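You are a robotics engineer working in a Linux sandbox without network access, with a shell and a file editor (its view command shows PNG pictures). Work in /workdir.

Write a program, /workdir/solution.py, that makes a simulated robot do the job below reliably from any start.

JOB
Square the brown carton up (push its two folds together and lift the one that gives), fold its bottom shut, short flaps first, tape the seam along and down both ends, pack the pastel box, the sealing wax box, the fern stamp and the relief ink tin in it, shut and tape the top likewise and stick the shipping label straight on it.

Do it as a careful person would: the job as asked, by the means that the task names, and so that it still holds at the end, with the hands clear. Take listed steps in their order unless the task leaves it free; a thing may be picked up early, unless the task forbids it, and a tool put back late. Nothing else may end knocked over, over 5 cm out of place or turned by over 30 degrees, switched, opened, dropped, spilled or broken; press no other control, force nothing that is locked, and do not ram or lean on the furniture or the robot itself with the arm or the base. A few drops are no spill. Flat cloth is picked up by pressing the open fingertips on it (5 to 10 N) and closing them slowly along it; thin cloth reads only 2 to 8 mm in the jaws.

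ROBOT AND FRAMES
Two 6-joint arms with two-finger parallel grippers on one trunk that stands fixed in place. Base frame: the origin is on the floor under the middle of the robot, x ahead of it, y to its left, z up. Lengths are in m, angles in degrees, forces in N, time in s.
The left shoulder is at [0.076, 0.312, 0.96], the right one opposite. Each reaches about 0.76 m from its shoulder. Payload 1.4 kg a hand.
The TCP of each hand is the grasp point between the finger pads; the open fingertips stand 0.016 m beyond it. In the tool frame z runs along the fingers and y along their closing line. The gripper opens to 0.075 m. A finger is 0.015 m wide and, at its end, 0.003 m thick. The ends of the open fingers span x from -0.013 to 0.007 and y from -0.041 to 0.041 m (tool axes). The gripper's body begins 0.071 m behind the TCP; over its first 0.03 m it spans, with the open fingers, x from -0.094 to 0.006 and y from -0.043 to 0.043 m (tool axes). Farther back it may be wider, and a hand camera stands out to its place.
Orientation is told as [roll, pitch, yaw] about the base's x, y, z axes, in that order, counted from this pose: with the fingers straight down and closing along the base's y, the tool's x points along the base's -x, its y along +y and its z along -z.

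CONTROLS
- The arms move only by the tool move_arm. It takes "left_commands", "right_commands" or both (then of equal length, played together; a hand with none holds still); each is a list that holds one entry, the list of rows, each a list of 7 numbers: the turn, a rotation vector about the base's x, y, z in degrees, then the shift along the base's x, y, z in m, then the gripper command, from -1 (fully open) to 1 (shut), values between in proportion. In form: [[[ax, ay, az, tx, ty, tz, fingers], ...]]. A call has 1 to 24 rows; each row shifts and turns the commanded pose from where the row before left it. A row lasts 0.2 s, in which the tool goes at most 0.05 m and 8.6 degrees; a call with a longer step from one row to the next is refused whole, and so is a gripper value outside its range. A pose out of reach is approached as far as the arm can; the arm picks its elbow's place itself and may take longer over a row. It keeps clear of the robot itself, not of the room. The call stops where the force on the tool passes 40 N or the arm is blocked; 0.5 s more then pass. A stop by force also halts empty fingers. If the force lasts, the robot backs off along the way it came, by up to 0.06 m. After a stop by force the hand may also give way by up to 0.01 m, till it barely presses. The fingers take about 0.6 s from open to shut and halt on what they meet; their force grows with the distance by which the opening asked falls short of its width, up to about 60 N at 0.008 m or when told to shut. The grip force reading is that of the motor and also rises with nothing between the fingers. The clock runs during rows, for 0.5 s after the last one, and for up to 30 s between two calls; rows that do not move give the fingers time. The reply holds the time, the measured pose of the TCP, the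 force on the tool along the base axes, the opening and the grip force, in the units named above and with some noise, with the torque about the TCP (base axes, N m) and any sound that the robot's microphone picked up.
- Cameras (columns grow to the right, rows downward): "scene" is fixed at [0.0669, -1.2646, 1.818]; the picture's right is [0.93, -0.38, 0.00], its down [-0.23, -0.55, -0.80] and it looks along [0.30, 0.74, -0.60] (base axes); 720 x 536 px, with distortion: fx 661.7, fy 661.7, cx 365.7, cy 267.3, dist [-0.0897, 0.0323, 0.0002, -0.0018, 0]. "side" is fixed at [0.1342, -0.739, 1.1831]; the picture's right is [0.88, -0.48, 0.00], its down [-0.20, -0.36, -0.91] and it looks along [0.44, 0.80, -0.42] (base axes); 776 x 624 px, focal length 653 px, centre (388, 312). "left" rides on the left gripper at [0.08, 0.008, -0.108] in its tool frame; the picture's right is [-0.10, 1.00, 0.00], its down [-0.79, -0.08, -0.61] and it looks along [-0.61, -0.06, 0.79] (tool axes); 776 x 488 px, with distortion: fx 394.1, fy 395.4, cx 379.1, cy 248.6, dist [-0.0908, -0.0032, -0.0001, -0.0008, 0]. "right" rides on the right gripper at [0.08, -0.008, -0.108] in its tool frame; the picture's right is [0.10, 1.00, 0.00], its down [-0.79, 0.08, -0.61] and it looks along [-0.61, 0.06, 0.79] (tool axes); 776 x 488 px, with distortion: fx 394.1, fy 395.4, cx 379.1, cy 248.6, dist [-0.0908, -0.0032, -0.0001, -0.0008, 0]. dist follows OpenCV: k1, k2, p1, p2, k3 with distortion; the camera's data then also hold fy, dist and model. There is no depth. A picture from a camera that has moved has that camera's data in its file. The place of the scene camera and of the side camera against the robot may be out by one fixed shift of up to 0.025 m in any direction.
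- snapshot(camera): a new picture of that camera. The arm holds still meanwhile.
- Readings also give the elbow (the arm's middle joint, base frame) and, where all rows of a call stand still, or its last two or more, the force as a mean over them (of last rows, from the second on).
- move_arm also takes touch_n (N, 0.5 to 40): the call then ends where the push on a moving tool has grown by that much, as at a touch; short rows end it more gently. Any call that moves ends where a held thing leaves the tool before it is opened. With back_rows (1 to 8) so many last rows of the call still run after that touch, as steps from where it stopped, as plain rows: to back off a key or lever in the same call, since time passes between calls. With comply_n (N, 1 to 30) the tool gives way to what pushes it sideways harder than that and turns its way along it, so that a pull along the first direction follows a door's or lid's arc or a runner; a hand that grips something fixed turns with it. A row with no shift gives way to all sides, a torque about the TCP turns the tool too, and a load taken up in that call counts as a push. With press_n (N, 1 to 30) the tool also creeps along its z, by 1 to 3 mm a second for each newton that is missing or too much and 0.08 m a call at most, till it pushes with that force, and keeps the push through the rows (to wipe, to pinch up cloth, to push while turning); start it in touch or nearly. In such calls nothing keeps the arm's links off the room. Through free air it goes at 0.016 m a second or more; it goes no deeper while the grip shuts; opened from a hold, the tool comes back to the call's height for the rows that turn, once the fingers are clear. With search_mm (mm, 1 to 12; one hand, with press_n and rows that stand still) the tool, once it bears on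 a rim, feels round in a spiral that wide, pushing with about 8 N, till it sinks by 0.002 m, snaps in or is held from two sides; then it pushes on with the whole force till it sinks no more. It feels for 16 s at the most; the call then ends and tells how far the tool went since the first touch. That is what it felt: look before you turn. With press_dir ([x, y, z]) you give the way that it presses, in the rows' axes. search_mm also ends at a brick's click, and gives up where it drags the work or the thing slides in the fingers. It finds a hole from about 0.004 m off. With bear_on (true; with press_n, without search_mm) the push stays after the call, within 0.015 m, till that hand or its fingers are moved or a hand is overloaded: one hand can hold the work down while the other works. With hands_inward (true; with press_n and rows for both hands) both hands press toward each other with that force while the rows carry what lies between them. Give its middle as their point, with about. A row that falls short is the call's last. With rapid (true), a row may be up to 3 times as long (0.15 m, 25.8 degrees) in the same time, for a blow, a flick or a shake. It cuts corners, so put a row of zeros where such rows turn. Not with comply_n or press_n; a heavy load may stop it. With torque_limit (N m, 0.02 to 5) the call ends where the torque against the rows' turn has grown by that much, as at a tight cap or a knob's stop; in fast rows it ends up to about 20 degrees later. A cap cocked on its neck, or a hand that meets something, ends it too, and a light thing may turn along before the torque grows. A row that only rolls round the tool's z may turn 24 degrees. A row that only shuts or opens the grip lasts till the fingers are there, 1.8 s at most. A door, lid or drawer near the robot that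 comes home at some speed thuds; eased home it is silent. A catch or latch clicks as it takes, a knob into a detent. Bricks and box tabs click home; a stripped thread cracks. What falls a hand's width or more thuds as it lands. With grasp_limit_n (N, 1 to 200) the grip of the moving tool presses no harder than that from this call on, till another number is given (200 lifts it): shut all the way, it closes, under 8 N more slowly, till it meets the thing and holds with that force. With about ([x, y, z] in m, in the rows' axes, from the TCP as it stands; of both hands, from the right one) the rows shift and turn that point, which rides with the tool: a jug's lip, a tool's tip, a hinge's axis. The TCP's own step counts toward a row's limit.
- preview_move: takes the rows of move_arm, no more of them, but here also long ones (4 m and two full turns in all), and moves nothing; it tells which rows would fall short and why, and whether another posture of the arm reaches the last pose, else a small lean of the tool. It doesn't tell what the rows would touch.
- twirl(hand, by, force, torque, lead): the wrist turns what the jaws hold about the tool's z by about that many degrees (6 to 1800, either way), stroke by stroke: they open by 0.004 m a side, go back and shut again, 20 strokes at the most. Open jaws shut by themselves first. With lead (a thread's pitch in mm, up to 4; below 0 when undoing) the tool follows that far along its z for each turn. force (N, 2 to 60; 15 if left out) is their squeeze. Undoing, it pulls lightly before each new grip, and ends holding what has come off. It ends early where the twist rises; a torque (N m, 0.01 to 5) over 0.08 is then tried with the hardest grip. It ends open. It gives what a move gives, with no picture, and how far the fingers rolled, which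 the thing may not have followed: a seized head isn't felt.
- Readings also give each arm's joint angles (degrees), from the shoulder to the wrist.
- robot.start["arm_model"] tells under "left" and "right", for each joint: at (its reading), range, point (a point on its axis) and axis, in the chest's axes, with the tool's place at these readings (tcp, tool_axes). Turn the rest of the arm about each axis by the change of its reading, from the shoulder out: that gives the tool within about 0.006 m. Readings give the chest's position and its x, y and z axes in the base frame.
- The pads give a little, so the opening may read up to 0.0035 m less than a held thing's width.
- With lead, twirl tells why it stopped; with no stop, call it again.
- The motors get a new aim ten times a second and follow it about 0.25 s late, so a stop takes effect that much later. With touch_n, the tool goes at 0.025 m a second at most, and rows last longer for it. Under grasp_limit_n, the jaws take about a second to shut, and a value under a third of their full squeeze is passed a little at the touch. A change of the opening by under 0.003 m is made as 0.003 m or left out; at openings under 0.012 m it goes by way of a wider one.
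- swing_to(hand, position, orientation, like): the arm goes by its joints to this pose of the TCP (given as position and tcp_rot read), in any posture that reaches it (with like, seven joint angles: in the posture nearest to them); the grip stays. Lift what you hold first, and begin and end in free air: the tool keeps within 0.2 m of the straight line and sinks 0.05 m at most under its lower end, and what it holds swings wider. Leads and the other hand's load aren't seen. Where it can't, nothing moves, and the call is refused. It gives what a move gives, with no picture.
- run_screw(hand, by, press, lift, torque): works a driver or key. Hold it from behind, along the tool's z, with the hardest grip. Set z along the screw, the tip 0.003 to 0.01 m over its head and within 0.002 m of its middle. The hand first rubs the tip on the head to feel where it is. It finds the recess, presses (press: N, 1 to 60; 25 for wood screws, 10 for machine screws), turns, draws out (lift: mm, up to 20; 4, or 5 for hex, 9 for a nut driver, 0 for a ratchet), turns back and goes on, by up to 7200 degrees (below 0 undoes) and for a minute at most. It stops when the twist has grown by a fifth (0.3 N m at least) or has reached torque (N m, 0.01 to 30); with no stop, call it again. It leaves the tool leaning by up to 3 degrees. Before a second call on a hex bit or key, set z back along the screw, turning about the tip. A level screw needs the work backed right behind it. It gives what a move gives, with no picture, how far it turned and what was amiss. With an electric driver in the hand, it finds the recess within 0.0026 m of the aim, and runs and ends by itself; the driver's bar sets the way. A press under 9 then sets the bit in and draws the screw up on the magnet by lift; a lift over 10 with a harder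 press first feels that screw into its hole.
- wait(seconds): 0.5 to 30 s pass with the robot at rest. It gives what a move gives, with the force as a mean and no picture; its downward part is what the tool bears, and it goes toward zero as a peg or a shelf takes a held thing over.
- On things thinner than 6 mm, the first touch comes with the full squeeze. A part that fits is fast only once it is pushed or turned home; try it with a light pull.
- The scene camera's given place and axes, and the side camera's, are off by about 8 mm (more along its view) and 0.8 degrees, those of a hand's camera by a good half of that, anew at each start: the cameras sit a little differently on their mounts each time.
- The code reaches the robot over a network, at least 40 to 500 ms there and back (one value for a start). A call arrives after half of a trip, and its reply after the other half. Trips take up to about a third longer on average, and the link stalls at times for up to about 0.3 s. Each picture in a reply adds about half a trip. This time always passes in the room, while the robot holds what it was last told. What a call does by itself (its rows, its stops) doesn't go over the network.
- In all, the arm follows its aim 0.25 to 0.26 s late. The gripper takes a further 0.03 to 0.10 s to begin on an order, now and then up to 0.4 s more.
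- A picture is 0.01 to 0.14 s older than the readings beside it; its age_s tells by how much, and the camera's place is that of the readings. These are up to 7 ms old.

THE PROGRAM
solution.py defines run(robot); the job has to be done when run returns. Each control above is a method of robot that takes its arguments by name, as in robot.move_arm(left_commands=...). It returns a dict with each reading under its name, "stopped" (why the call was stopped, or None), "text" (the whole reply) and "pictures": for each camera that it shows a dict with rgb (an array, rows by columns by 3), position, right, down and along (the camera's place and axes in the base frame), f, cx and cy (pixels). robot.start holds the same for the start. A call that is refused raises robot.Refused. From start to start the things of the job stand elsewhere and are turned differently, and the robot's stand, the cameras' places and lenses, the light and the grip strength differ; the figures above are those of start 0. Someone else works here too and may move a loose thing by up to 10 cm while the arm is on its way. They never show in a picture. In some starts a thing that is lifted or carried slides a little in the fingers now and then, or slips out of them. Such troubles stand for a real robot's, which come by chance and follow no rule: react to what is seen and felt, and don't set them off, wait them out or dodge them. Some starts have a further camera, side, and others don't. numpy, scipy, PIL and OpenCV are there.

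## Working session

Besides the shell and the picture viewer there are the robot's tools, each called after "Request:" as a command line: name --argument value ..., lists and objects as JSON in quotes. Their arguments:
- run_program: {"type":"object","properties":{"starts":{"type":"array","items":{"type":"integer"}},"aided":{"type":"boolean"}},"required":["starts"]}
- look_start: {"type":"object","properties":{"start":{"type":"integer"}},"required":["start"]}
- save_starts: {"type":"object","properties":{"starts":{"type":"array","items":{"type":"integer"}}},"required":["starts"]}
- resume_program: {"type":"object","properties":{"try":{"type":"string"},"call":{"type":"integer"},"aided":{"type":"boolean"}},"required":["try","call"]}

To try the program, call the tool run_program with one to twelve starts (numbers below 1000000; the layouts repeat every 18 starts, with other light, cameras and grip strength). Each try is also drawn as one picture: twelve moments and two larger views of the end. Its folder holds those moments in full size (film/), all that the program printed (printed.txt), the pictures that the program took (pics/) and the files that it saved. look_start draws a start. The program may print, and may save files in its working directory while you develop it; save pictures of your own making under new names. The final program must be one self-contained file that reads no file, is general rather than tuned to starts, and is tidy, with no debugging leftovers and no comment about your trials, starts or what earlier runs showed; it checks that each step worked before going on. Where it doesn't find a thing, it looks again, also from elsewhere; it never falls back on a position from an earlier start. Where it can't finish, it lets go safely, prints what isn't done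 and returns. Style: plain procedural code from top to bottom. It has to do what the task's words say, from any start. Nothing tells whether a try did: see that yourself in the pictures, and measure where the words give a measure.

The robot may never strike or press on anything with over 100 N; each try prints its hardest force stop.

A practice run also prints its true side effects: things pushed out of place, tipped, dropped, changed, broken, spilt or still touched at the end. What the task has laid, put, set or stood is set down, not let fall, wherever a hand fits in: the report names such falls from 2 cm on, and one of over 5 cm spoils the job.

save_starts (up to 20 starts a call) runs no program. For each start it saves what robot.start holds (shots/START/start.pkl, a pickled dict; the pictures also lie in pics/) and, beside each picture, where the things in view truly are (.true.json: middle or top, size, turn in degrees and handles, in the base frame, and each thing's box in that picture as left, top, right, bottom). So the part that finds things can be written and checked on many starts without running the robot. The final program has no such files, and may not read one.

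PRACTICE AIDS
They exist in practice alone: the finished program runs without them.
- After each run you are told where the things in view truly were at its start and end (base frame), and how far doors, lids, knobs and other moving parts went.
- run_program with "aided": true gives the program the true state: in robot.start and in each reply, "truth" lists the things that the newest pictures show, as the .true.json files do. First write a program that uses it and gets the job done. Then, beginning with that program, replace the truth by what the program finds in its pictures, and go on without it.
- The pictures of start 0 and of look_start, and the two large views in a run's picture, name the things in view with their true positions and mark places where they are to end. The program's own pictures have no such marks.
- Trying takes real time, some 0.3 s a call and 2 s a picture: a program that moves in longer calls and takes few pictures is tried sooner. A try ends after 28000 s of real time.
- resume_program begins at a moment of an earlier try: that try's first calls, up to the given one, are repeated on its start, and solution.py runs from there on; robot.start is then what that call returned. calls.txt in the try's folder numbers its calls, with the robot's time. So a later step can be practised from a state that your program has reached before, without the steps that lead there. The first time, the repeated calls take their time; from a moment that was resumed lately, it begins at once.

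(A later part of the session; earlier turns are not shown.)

```bash
cd /workdir; cat p/9_dev.py; cat dev/lg; cat dev/go; cat dev/tail; ls x; ls runs | tail -20
```

```text
# ================================================================ development harness
import pickle, os, copy, glob, time, traceback
np.set_printoptions(precision=3, suppress=True, linewidth=200)
D = SimpleNamespace(f=None, seen={}, step=0, skip=0, shots=0, quiet=False, first={})
def log(*a): print(*a, file=D.f, flush=True)
def ints(v): return ','.join(str(int(round(x))) for x in v)
def state(): return copy.deepcopy({k: v for k, v in g.__dict__.items() if k not in ('robot', 'reply')})
def T(name): return D.seen.get(name)
def note(r):
    for t in r.get('truth', []) or []: D.seen[t['name']] = t; D.first.setdefault(t['name'], t)
    extra = [l[:170] for l in r['text'].split('\n') if l and not l.startswith(('t:', 'left_', 'right_', 'chest', 'left joints allow', 'right joints allow', 'stops so far', 'picture', 'truth'))]
    if extra and r.get('t', 0) > 0: log('   TEXT', extra)
class Proxy:
    def __init__(o, r): o.r = r; o.start = r.start; o.Refused = r.Refused
    def __getattr__(o, name):
        def call(**k):
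            r = getattr(o.r, name)(**k); note(r)
            if name == 'snapshot':
                raw = dict(r['pictures'][k['camera']]); raw['rgb'] = cv2.imencode('.png', raw['rgb'])[1]
                pickle.dump((k['camera'], raw, {a: b for a, b in {**g.reply, **r}.items() if a not in ('pictures', 'text')}, state(), dict(D.seen)), open(f'shot{D.shots:03d}.pkl', 'wb')); log('   shot', D.shots, k['camera']); D.shots += 1
            if name == 'swing_to': log('   SWING', k['hand'])
            return r
        return call
def brief(h):
    p, R = measured(h); c, C, F = g.want[h]; w = opening(h)
    return f"{h[0].upper()} {ints(p*1000)} e{ints((p-c)*1000)}/{norm(rotvec(R@C.T)):.0f} F{ints(force(h))} m{slack(g.q[h]):.0f}" + (f' w{w*1000:.1f}' if 0 < w < 0.07 else '')
def true_carton():
    tr = [t for t in g.reply.get('truth', []) or [] if t['name'].startswith('brown carton') and 'centre' in t]
    w = [t['now'] if 'back' not in t['name'] else 180 - t['now'] for t in tr if t['name'].endswith('wall')]
    if len(tr) < 3: return None
    th = D.th = np.mean(w) if w else getattr(D, 'th', 90); e = np.array([cosd(th), 0, sind(th)]); m = np.array([-sind(th), 0, cosd(th)]); L = []; M = []; fl = {}
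    W = {'front': (0*X, -Z), 'right': (0.105*X+0.07*e, -m), 'back': (0.14*e, Z), 'left': (-0.105*X+0.07*e, m)}
    for t in tr:
        k = t['name'].split()[2:] or ['front', 'wall']; c, o = W[k[0]]; c = c + 0.00175*o
        if k[1] == 'wall':
            L.append(c); M.append(t['centre'])
            if 'axis' in t: L.append(c-0.1*Y); M.append(np.array(t['centre'])+0.1*np.array(t['axis']))
        else:
            s = Y if k[1] == 'top' else -Y; p = c+s*(0.0507 if k[0] in ('front', 'back') else 0.0467); fl[k[0][0]+k[1][0]] = t['now']
            L += [p, p+0.0356*(s*cosd(t['now'])-o*sind(t['now']))]; M += [t['pivot'], t['centre']]
    L = np.array(L); M = np.array(M); R = Rotation.align_vectors(M-M.mean(0), L-L.mean(0))[0].as_matrix()
    return M.mean(0)-R@L.mean(0)+R@(0.07*e), R, th, fl
def truth_line():
    t = true_carton()
    if t is None: return ''
    c, R, th, fl = t; up = max(abs(R[2, 1]), abs(R[2, 2]))
    return f" | c{ints(c*1000)} psi{wrap(azimuth(R[:,0])+90):.0f} th{th:.0f} " + (f'tilt{np.degrees(np.arccos(min(1,up))):.0f} ' if up < 0.9985 else '') + ' '.join(f'{k}{a:.0f}' for k, a in sorted(fl.items()) if min(abs(a), abs(a-90)) > 2.5)
_go = go
def go(left=None, right=None, **k):
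    try: _go(left, right, **k)
    finally:
        hands = [h for h, t in (('left', left), ('right', right)) if t is not None or h in (k.get('jaws') or {})]
        line = truth_line(); log(f"t{g.reply['t']:.1f}", *map(brief, hands), line if line != getattr(D, 'line', '') else ''); D.line = line
_route = route
def route(*a):
    r = _route(*a)
    if r[0] > 0.004: log(f'   lack {a[0]} {r[0]*1000:.0f}')
    return r
_begin = begin
def begin(robot):
    D.f = open('log.txt', 'w'); D.no = int(os.getcwd().split('start')[-1].split('_')[0]); D.t0 = time.time(); note(robot.start); _begin(Proxy(robot))
    if robot.start['t'] > 0:
        for f in sorted(glob.glob(f'/workdir/runs/*_start{D.no}/mark*.pkl'), reverse=True):
            t, pos, step, st, seen, first = pickle.load(open(f, 'rb'))
            if abs(t-robot.start['t']) < 0.35 and all(np.abs(np.array(pos[h])-robot.start[h+'_position']).max() < 0.002 for h in SIDE):
                g.__dict__.update(st); D.skip = step; D.seen = {**seen, **D.seen}; D.first = first; log('resumed', f); break
        else: log('NO MATCH'); raise SystemExit
def steps(*names):
    for name in names:
        def wrapped(*a, _f=globals()[name], _n=name, **k):
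            if D.quiet: return _f(*a, **k)
            D.step += 1
            if D.step < D.skip: return
            if D.step > getattr(D, 'last', 999) or time.time() > float(open('/workdir/deadline').read()): log('== DEADLINE'); raise SystemExit
            pickle.dump((g.reply['t'], {h: g.reply[h+'_position'] for h in SIDE}, D.step, state(), D.seen, D.first), open(f'mark{D.step:02d}.pkl', 'wb'))
            log(f"== {D.step} {_n} {' '.join(x for x in a if isinstance(x, str))} t={g.reply['t']:.1f} real={time.time()-D.t0:.0f}"); D.quiet = True
            try: return _f(*a, **k)
            except Exception: log('FAIL', traceback.format_exc(limit=-4)); raise
            finally: D.quiet = False
        wrapped.__name__ = name; globals()[name] = wrapped
def true_roller():
    t = [t for t in g.reply.get('truth', []) or [] if t['name'] == 'red tape gun']; c = true_carton()
    if not t or 'handles' not in t[0] or c is None: return ''
    psi = wrap(azimuth(c[1][:, 0])+90-g.carton['spot'][2], 180)+g.carton['spot'][2]; M = about(Z, psi); H = np.array(t[0]['handles'][0]); d = unit(np.array(t[0]['centre'])-H); n = unit(np.cross(d, np.cross(-M[:, 0], d)))
    gx = about(-n, 10.5)@d; return 'true ' + ints(1000*(H+0.235*gx-0.032*np.cross(n, gx)-c[0])@M)
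_locate = locate_carton
def locate_carton(*a, **k):
    r = _locate(*a, **k); t = true_carton(); c = g.carton; line = f"   LOCATED {ints(c['spot']*[1000,1000,1])} sq{c['square']:.0f} fl{ints(c['flaps'])} moved{r*1000:.0f}"
    if t is not None: line += f" err {ints((c['spot'][:2]-t[0][:2])*1000)},{wrap(c['spot'][2]-azimuth(t[1][:,0])-90,180):.1f} th{t[2]:.0f}"
    log(line); return r
_survey = survey
def survey():
    _survey(); log('table', g.table, 'board', within(g.table, origin(g.board))[0], 'gun', g.gun, 'feeder', g.feeder, 'offsets', *[a['offset'].round(1) for a in g.arm.values()])
    log('errors', *[f"{n.split()[0]} {ints((s[:2]-T(n)['centre'][:2])*1000)}" for n, s in {**g.goods, 'shipping label': g.feeder}.items() if T(n)])
_choose = choose_spot
def choose_spot(what, wish, *a):
    return np.array(wish, float) if not D.quiet and D.step+1 < D.skip else _choose(what, wish, *a)
STEPS = 'survey clear_goods ready_gun square_up lay_for_standing stand_up turn_to fold_short_flaps fold_long_flaps slide_to tape_seam topple pack stick_label press_label return_gun'.split()
#!/bin/bash
# dev/lg run [from-step [to-step]]
grep -v -E 'shot|fit |^    [a-z~^]|^     *[~^]|^  File|^$' /workdir/runs/$1/log.txt | cut -c1-${W:-190} | awk -v a=${2:-0} -v b=${3:-999} '/^== [0-9]/{p=($2>=a&&$2<=b)} p'
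#!/bin/bash
# dev/go minutes [x-name]: dev build with a wall-clock limit
cd /workdir; echo $(( $(date +%s) + 60*$1 )) > deadline; dev/mk ${2:-all}; date
#!/bin/bash
# dev/tail minutes 'first line of job' [occurrence] [prefix statements]: build that runs the job from that line on
cd /workdir; python3 - "$2" "${3:-1}" "$4" <<'PY'
import sys,re
src=open('p/8_run.py').read(); body=re.search(r'def job\(\):\n(.*?)\n\n',src,re.S).group(1).split('\n')
i=[k for k,l in enumerate(body) if sys.argv[1] in l][int(sys.argv[2])-1]
open('x/tail.py','w').write('steps(*STEPS)\ndef job():\n    D.step = D.skip - 1\n'+(f'    {sys.argv[3]}\n' if sys.argv[3] else '')+'\n'.join(body[i:])+'\n')
PY
dev/go $1 tail; cat x/tail.py
a.py
all.py
c1.py
c2.py
lab.py
pv.py
pv2.py
tail.py
075_start36
076_start16
077_start36
078_start37
078_start39
078_start40
078_start47
079_start13
080_start37
080_start39
080_start40
080_start47
080_start54
080_start60
081_start56
081_start58
081_start61
081_start63
081_start68
081_start69
```

```bash
cd /workdir; cat p/2_vision.py
```

```text
# ---------------------------------------------------------------- the things

LONG, SHORT, CARD = 0.105, 0.07, 0.0035  # half the carton's length and width between creases; its card
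LONG_CREASE, SHORT_CREASE, FLAP = 0.0507, 0.0467, 0.0712  # creases from the carton's middle; flap length
TUBE, BODY = LONG_CREASE + FLAP, 0.0535  # half the carton's height with flaps out, and with flaps shut
BLUE, BROWN = np.array([4.39, 4.6, 4.81]), np.array([5.06, 4.86, 4.54])  # table and card, as log RGB
UNSEEN = BLUE - 0.55
GOODS = {"relief ink tin": (0.05, 0.05, 0.035), "pastel box": (0.085, 0.048, 0.022),
         "sealing wax box": (0.075, 0.036, 0.02), "fern stamp": (0.056, 0.044, 0.024)}
LABEL = (0.09, 0.06, 0.075)  # its length, its width, and its height on the feeder
HUB, ROLLER = np.array([0.1894, 0.0265, 0]), np.array([0.295, -0.032, 0])  # from the end of the gun's handle
GUN_HEIGHT = 0.029  # of its middle, where it lies
FLAT = {"lying": True, "square": 2, "foot": 0, "flaps": np.zeros(4)}
LYING = {**FLAT, "square": 90}
STANDING = {"lying": False, "square": 90, "flaps": np.zeros(4)}


def carton_level(carton):
    """Height of the carton's middle."""
    return CARD + SHORT * sind(carton["square"]) if carton["lying"] else BODY if carton["foot"] else TUBE


def carton_solids(**changes):
    """Walls and flaps of the carton.  Its spot is under its middle, with y along the long walls.

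    It stands on its foot end or lies with that end toward the spot's x.  "square" is the angle between its
    walls and "foot" that of the flaps at the foot end; "flaps" has those of the other end: the near and the
    far long flap, the right and the left short one.
    """
    if g.carton is None:
        return []
    carton = {**g.carton, **changes}
    slant = np.array([cosd(carton["square"]), 0, sind(carton["square"])])
    across, solids = np.cross(slant, Y), []
    walls = (-SHORT * slant, X, -Z), (SHORT * slant, -X, Z), (LONG * X, slant, -across), (-LONG * X, -slant, across)
    sizes = [(LONG, LONG_CREASE)] * 2 + [(SHORT, SHORT_CREASE)] * 2
    for (centre, along, out), (length, crease), flap_angle in zip(walls, sizes, carton["flaps"]):
        centre = centre + CARD / 2 * out
        solids.append((centre, np.c_[along, Y, out], (length, crease, CARD / 2)))
        for way, angle in ((-Y, flap_angle), (Y, carton["foot"])):
            flap = way * cosd(angle) - out * sind(angle)
            solids.append((centre + crease * way + FLAP / 2 * flap, np.c_[along, flap, np.cross(along, flap)],
                           (length - CARD, FLAP / 2, CARD / 2)))
    middle = at(carton["spot"], carton_level(carton) * Z)
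    R = about(Z, carton["spot"][2]) @ (np.c_[-Y, X, Z] if carton["lying"] else np.c_[-Y, -Z, X])
    return [(middle + R @ centre, R @ frame, np.array(half)) for centre, frame, half in solids]


def carton_points(**changes):
    """Points all over the carton."""
    steps = options(np.linspace(-1, 1, 6), (-1, 1), [0]).T
    return np.vstack([middle + steps * half @ R.T for middle, R, half in carton_solids(**changes)])


TABLE_TOP = [block(ZERO, (0.5, 0, -0.5), (1, 1.5, 0.5))]


def surroundings(but=()):
    """All that stands on the table besides the carton, as solids."""
    solids = [block(ZERO, (0.5, 0, 0.04), (1, 1.5, 0.04))]
    if g.feeder is not None:
        solids = [block(g.feeder, (0.045, 0, 0.037), (0.06, 0.058, 0.037)),
                  block(g.feeder, (-0.03, 0, 0.075), (0.015, 0.03, 0.002))] * ("feeder" not in but)
    if g.board is not None:
        tilt = about(Z, g.board[2]) @ about(Y, 30)
        solids.append((origin(g.board) + tilt @ [0.05, 0, 0.15], tilt, np.array([0.05, 1, 0.165])))
    if g.gun is not None and "gun" not in but:
        roll = beside(g.gun, *HUB[:2])
        solids += [block(roll + turn * Z, 0.029 * Z, (0.052, 0.021, 0.029)) for turn in range(0, 180, 45)]
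        solids += [block(g.gun, (0.065, 0, 0.023), (0.065, 0.012, 0.023)),
                   block(g.gun, (0.27, -0.008, 0.03), (0.038, 0.037, 0.03))]
    for name, spot in g.goods.items():
        if name not in but:
            solids.append(block(spot, GOODS[name] * Z / 2, np.array(GOODS[name]) / 2))
    return solids


def everything():
    """All solids, with the carton in each of the states that it may be in."""
    return TABLE_TOP + surroundings() + [solid for state in g.states for solid in carton_solids(**state)]


# ---------------------------------------------------------------- seeing

def camera_pose(picture, arm=None, error=None):
    """Where a picture was truly taken from: the camera's place, and its right, down and along as columns."""
    hand, (place_told, axes_told) = picture["hand"], picture["told"]
    if hand is None:
        error = g.scene_error if error is None else error
        return place_told + error[:3], rot(error[3:]) @ axes_told
    arm, q = arm or g.arm[hand], picture["q"]
    p, R, _, _ = forward(hand, q + joint_error(arm, q, picture["weight"]) - 0.1 * picture["way"])
    return p + arm["shift"] + R @ (place_told + arm["mount"][:3]), R @ rot(arm["mount"][3:]) @ axes_told


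def pixel(picture, P, pose=None):
    eye, R = pose or picture["pose"]
    d = (P - eye) @ R
    return picture["centre"] + picture["f"] * d[..., :2] / np.maximum(d[..., 2:], 0.01)


def sample(image, uv):
    grid = uv.reshape(-1, uv.shape[-2], 2).astype(np.float32)
    rows = [cv2.remap(image, grid[i:i + 30000], None, cv2.INTER_LINEAR) for i in range(0, len(grid), 30000)]
    return np.concatenate(rows).reshape(uv.shape[:-1] + image.shape[2:])


def finger_solid(width, side):
    """Corners of a finger's hull in the tool frame."""
    return np.array([(x, side * (width / 2 + y), z) for x, y, z in (
        (0.009, -0.002, 0.018), (-0.013, -0.002, 0.018), (0.009, 0.006, 0.018), (-0.013, 0.006, 0.018),
        (0.009, -0.002, -0.06), (0.009, 0.03, -0.055), (-0.094, -0.002, -0.06), (-0.094, 0.024, -0.06))])


def develop(raw, camera):
    """A picture without distortion, in logarithms, with a mask of what the robot itself leaves open.

    A camera's colour cast is taken from the blue table in its first picture.
    """
    hand = camera if camera in SIDE else None
    f = raw["f"] * (0.92 if hand else 1)
    lens = np.array([[raw["f"], 0, raw["cx"]], [0, raw.get("fy", raw["f"]), raw["cy"]], [0, 0, 1.0]])
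    ideal = np.array([[f, 0, raw["cx"]], [0, f, raw["cy"]], [0, 0, 1.0]])
    rgb = cv2.undistort(np.maximum(raw["rgb"], 1), lens, np.array(raw.get("dist", [0] * 5), float), None, ideal)
    told = np.array(raw["position"], float), np.c_[raw["right"], raw["down"], raw["along"]]
    picture = {"camera": camera, "hand": hand, "f": f, "centre": ideal[:2, 2], "told": told,
               "log": cv2.GaussianBlur(np.log(rgb.astype(np.float32) + 10), (0, 0), 0.7)}
    hidden = cv2.dilate((rgb.max(2) == 0).astype(np.uint8), np.ones((9, 9)))
    if hand:
        p, R = read_pose(hand)
        picture.update(told=((told[0] - p) @ R, R.T @ told[1]), q=joints(hand), way=g.way[hand],
                       weight=g.load[hand][0], width=opening(hand))
        rail = options((-0.094, 0.009), (-0.06, 0.06), (-0.066, -0.09)).T
        for corners in (finger_solid(opening(hand), 1), finger_solid(opening(hand), -1), rail):
            uv = pixel(picture, corners, picture["told"])
            cv2.fillConvexPoly(hidden, cv2.convexHull(uv.astype(np.int32)), 1)
    picture["pose"] = camera_pose(picture)
    rows, columns = np.indices(hidden.shape)[:, ::8, ::8]
    rays = np.c_[(np.c_[columns.ravel(), rows.ravel()] - picture["centre"]) / f, np.ones(rows.size)]
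    trunk = crosses(picture["pose"][0], picture["pose"][0] + rays @ picture["pose"][1].T, TRUNK).reshape(rows.shape)
    hidden |= cv2.resize(trunk.astype(np.uint8), hidden.shape[::-1])
    for mask, part, arms in (("bare", np.s_[:29], set(SIDE) - {hand}), ("open", np.s_[29:], SIDE)):
        for arm in arms:
            P, radii = (values[part] for values in balls(arm, measured(arm)))
            depths = (P - picture["pose"][0]) @ picture["pose"][1][:, 2]
            for uv, depth, radius in zip(pixel(picture, P[None])[0], depths, radii):
                if depth > 0.06:
                    cv2.circle(hidden, (int(uv[0]), int(uv[1])), int(f * (radius + 0.008) / depth), 1, -1)
        picture[mask] = 1 - hidden.astype(np.float32)
    if camera not in g.cast:
        colour, visible = seen(picture, grid(np.array([0.48, -0.1, 0]), (0.25, 0.45), 0.005))
        colour = colour[visible & (colour[..., 2] > 4.2)]
        blueness = colour[:, 2] - colour[:, 0]
        g.cast[camera] = np.median(colour[blueness > np.percentile(blueness, 70)], 0) - BLUE
    picture["log"] -= g.cast[camera].astype(np.float32)
    return picture


def shoot(camera):
    g.reply = {**g.reply, **g.robot.snapshot(camera=camera)}
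    return develop(g.reply["pictures"][camera], camera)


def grid(spot, half, cell, height=0):
    """Points of a level raster around a spot; rows run along its x, columns along its y."""
    x, y = (np.arange(-round(h / cell), round(h / cell) + 1) * cell for h in half)
    return at(spot, np.stack(np.broadcast_arrays(x[:, None], y, height), -1))


def seen(picture, P):
    """Colour at points, and whether they are in sight."""
    uv = pixel(picture, P)
    return sample(picture["log"], uv), sample(picture["open"], uv) > 0.9


def mosaic(pictures, P):
    """Median colour at points over the pictures that show them."""
    colours, visible = map(np.array, zip(*(seen(picture, P) for picture in pictures)))
    colours, count = np.sort(np.where(visible[..., None], colours, 9), 0), visible.sum(0)[None, ..., None]
    middle = np.take_along_axis(colours, np.maximum(count - 1, 0) // 2, 0) + np.take_along_axis(colours, count // 2, 0)
    return np.where(count > 0, middle / 2, UNSEEN)[0].astype(np.float32)


def tint(colour):
    return np.stack([colour[..., 0] - colour[..., 1], colour[..., 1] - colour[..., 2]], -1)


def like(colour, model, spread=(0.13, 0.22), darker=0.7):
    """How much colours look like a model colour that may lie in shade, from 0 to 1."""
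    shade = np.minimum(colour.mean(-1) - model.mean() + darker, 0) / 0.4
    return np.exp(-(((tint(colour) - tint(model)) / spread) ** 2).sum(-1) - shade ** 2).astype(np.float32)


def is_blue(colour):
    return (colour[..., 2] - colour[..., 0] > 0.22) & (colour[..., 1] > colour[..., 0] + 0.05) & (colour[..., 2] > 4.3)


def redness(colour):
    return np.clip((colour[..., 0] - colour[..., 1] - 0.45) / 0.25, 0, 1) * (colour[..., 1] - colour[..., 2] < 0.35)


def crosses(eye, P, solids):
    """Whether the lines of sight through points meet a solid."""
    met = np.zeros(len(P), bool)
    for middle, R, half in solids:
        start, ray = (eye - middle) @ R, (P - eye) @ R + 1e-12
        a, b = (-half - start) / ray, (half - start) / ray
        met |= np.maximum(np.minimum(a, b).max(1), 0) < np.maximum(a, b).min(1)
    return met


def outline(solids, eye, step=0.008):
    """Points on the solids' outline as seen from an eye: places, outward normals, numbers of their solids."""
    found = []
    for number, (middle, R, half) in enumerate(solids):
        view = (eye - middle) @ R
        for k, a, b in itertools.product(range(3), (1, -1), (1, -1)):
            i, j = (k + 1) % 3, (k + 2) % 3
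            if (a * view[i] > half[i]) != (b * view[j] > half[j]) and half[k] > step / 2:
                edge = a * half[i] * R[:, i] + b * half[j] * R[:, j]
                normal = unit(np.cross(R[:, k], middle + edge - eye))
                for t in np.linspace(-half[k], half[k], int(2 * half[k] / step) + 2)[1:-1]:
                    found.append(np.r_[middle + edge + t * R[:, k], normal * np.sign(normal @ edge), number])
    P, N, numbers = np.split(np.array(found), (3, 6), 1)
    outer = ~np.any([crosses(eye, P + d * N, solids) for d in (0.0005, 0.005, 0.009)], 0)
    return P[outer], N[outer], numbers[outer, 0].astype(int)


def flatten(picture, P, N):
    """Outline points and their normals in the picture."""
    uv = pixel(picture, P)
    n = unit((pixel(picture, P + 0.001 * np.cross(N, P - picture["pose"][0])) - uv)[:, ::-1] * [1, -1] + 1e-9)
    return uv, n * np.sign(((pixel(picture, P + 0.001 * N) - uv) * n).sum(1))[:, None]


def edges(picture, inside, P, N, reach):
    """Seeks each outline point's edge along its normal: (found, in sight, pixels, normals).

    inside tells for each pixel how much it looks like the thing.
    """
    uv, n = flatten(picture, P, N)
    t = np.arange(-reach - 5, reach + 5.1, 0.5)
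    line, aside = uv[:, None] + t[:, None] * n[:, None], n[:, None, ::-1] * [1, -1]
    colour = np.mean([sample(picture["log"], line + s * aside) for s in (-1.5, 0, 1.5)], 0)
    own, free = sample(inside, line), sample(picture["open"], line)
    change = colour[:, 12:-8] - colour[:, 8:-12]
    contrast = norm(tint(change)) + 0.25 * np.abs(change.mean(2))
    score = contrast * np.maximum(own[:, 2:-18], own[:, 5:-15]) * (1 - 0.8 * own[:, 18:-2])
    score *= np.minimum(free[:, :-20], free[:, 20:]) * np.exp(-(t[10:-10] / (1.5 * reach)) ** 2)
    peak = score.argmax(1)
    near = contrast * (np.abs(np.arange(score.shape[1]) - peak[:, None]) <= 4)
    weight = np.maximum(near - near.max(1, keepdims=True) / 2, 0) + 1e-9
    found = (score.max(1) > 0.03) & (peak > 0) & (peak < score.shape[1] - 1)
    in_sight = free[:, len(t) // 2 - 10:len(t) // 2 + 11].min(1) > 0.9
    return found, in_sight, uv + (weight @ t[10:-10] / weight.sum(1))[:, None] * n, n


def agreement(picture, inside, P, N, width=0.006):
    """How well outlines part what looks like a thing from what does not."""
    soft = cv2.GaussianBlur(inside, (0, 0), 2)
    inner, outer = pixel(picture, P - width * N), pixel(picture, P + width * N)
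    free = sample(picture["open"], inner) * sample(picture["open"], outer)
    return ((sample(soft, inner) - sample(soft, outer)) * free).sum(-1)


def rough_fit(pictures, insides, solids, spot, reach, step):
    """The spot, within reach of their own, at which the solids' outline suits the pictures best."""
    steps = np.linspace(-reach, reach, 25)
    moves = options(steps, steps, 250 * steps[::3]).T
    score = -0.5 * norm(moves * [1, 1, 0.002]) / reach
    for picture, inside in zip(pictures, insides):
        P, N, _ = outline(solids, picture["pose"][0], step)
        score = score + agreement(picture, inside, at(spot + moves[:, None], within(spot, P)),
                                  N @ about(Z, -moves[:, 2]), 0.005 + reach / 25)
    return spot + moves[score.argmax()]


def fit(pictures, insides, solids, model, count, reaches):
    """Fits the outline of the solids that model(x) gives to the pictures, beginning with the given solids.

    x has count numbers, each in units of its usual spread.  Returns x and, for each picture, how many
    points of the outline were in sight and how many of them lie on an edge.
    """
    x = np.zeros(count)
    for reach in reaches:
        matches = []
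        for picture, inside in zip(pictures, insides):
            P, N, numbers = outline(solids, picture["pose"][0])
            found, in_sight, uv, n = edges(picture, inside, P, N, reach)
            middles, frames, _ = map(np.array, zip(*solids))
            local = apply(np.swapaxes(frames[numbers], 1, 2), P - middles[numbers])
            matches.append((numbers[found], local[found], uv[found], n[found], (found | in_sight).sum()))

        def misses(x):
            middles, frames, _ = map(np.array, zip(*model(x)))
            return [((pixel(picture, middles[k] + apply(frames[k], local)) - uv) * n).sum(1)
                    for picture, (k, local, uv, n, _) in zip(pictures, matches)]

        def cost(x):
            miss = np.concatenate(misses(x)) * 4 / reach
            return np.r_[0.4 * np.sign(miss) * np.sqrt(np.log1p(miss ** 2)), x]

        x = least_squares(cost, x, max_nfev=12, ftol=1e-3).x
        solids = model(x)
    millimetres = [0.001 * picture["f"] / norm(solids[0][0] - picture["pose"][0]) for picture in pictures]
    on_edge = [(np.abs(miss) < 1.4 + size).sum() for miss, size in zip(misses(x), millimetres)]
    return x, np.array([match[-1] for match in matches]), np.array(on_edge)


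def viewpoints(hand, points, near, far):
    """Safe poses from which a hand's camera looks at points: poses, joints and the share of points in sight."""
    heading, lean, roll, away = np.random.default_rng(0).uniform((-150, 0, -115, near), (150, 58, 115, far),
                                                                 (3000, 4)).T
    sight = leaning(heading, lean, roll)
    eye, R = points.mean(0) - away[:, None] * sight[..., 2], sight @ about(Y, 23.5)
    p = eye - R @ [0.08, 0, -0.108]
    q = joints_for(hand, p, R)
    good = np.flatnonzero(slack(q) > 9)
    other = balls(OTHER[hand], g.want[OTHER[hand]])
    good = good[clearance(hand, (p[good], R[good]), everything(), other) > 0.04]
    up, aside, depth = np.moveaxis((points - eye[good, None]) @ R[good] @ about(Y, -37.5), -1, 0)
    up, aside = up / depth, np.abs(aside / depth)
    shown = (up < 0.6) & ((up > 0.1) & (aside < 0.9) | (up > -0.35) & (aside < 0.19))
    return p[good], R[good], q[good], shown.mean(1)


def look(hand, points, count=1, near=0.3, far=0.52):
    """Pictures of points: one from the best posture near by, the others from postures as unlike as can be."""
    p, R, q, share = viewpoints(hand, points, near, far)
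    count = min(count, len(q) // 4)
    if not count:
        return []
    good = np.flatnonzero(share >= min(0.6, np.sort(share)[-4 * count]))
    steep = -(R @ [-0.4, 0, 0.92])[:, 2]
    chosen = [np.argmax(share + 0.6 * steep - 0.002 * norm(q - g.q[hand]))]
    while len(chosen) < count:
        unlike = norm((q[good, None] - q[chosen]) * [1, 1, 1, 1, 1.2, 0.5]).min(1)
        chosen.append(good[(unlike * share[good]).argmax()])
    pictures = []
    while chosen:
        i = chosen.pop(np.abs(q[chosen] - g.q[hand]).max(1).argmin())
        travel(**{hand: (p[i], R[i])})
        pictures.append(shoot(hand))
    return pictures


def park(*hands):
    """Draws hands back toward their shoulders, out of the scene camera's way."""
    sight = g.eye + np.linspace(0.3, 1, 30)[:, None] * ([0.44, -0.08, 0.8] - g.eye)
    goals = {}
    for hand in hands:
        heading = SIDE[hand] * np.arange(0, 71, 10.0)
        p, R = shoulder(hand) + apply(about(Z, heading), [0.23, 0, 0.03]), leaning(heading, 10)
        gap = norm(balls(hand, (p, R))[0][:, :, None] - sight).min((1, 2))
        gap = np.minimum(np.minimum(gap, 0.3), 8 * clearance(hand, (p, R), everything()))
        best = np.argmax(gap - 0.0005 * np.abs(heading))
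        goals[hand] = p[best], R[best]
    travel(**goals, jaws=dict.fromkeys(hands, 0.075))
```

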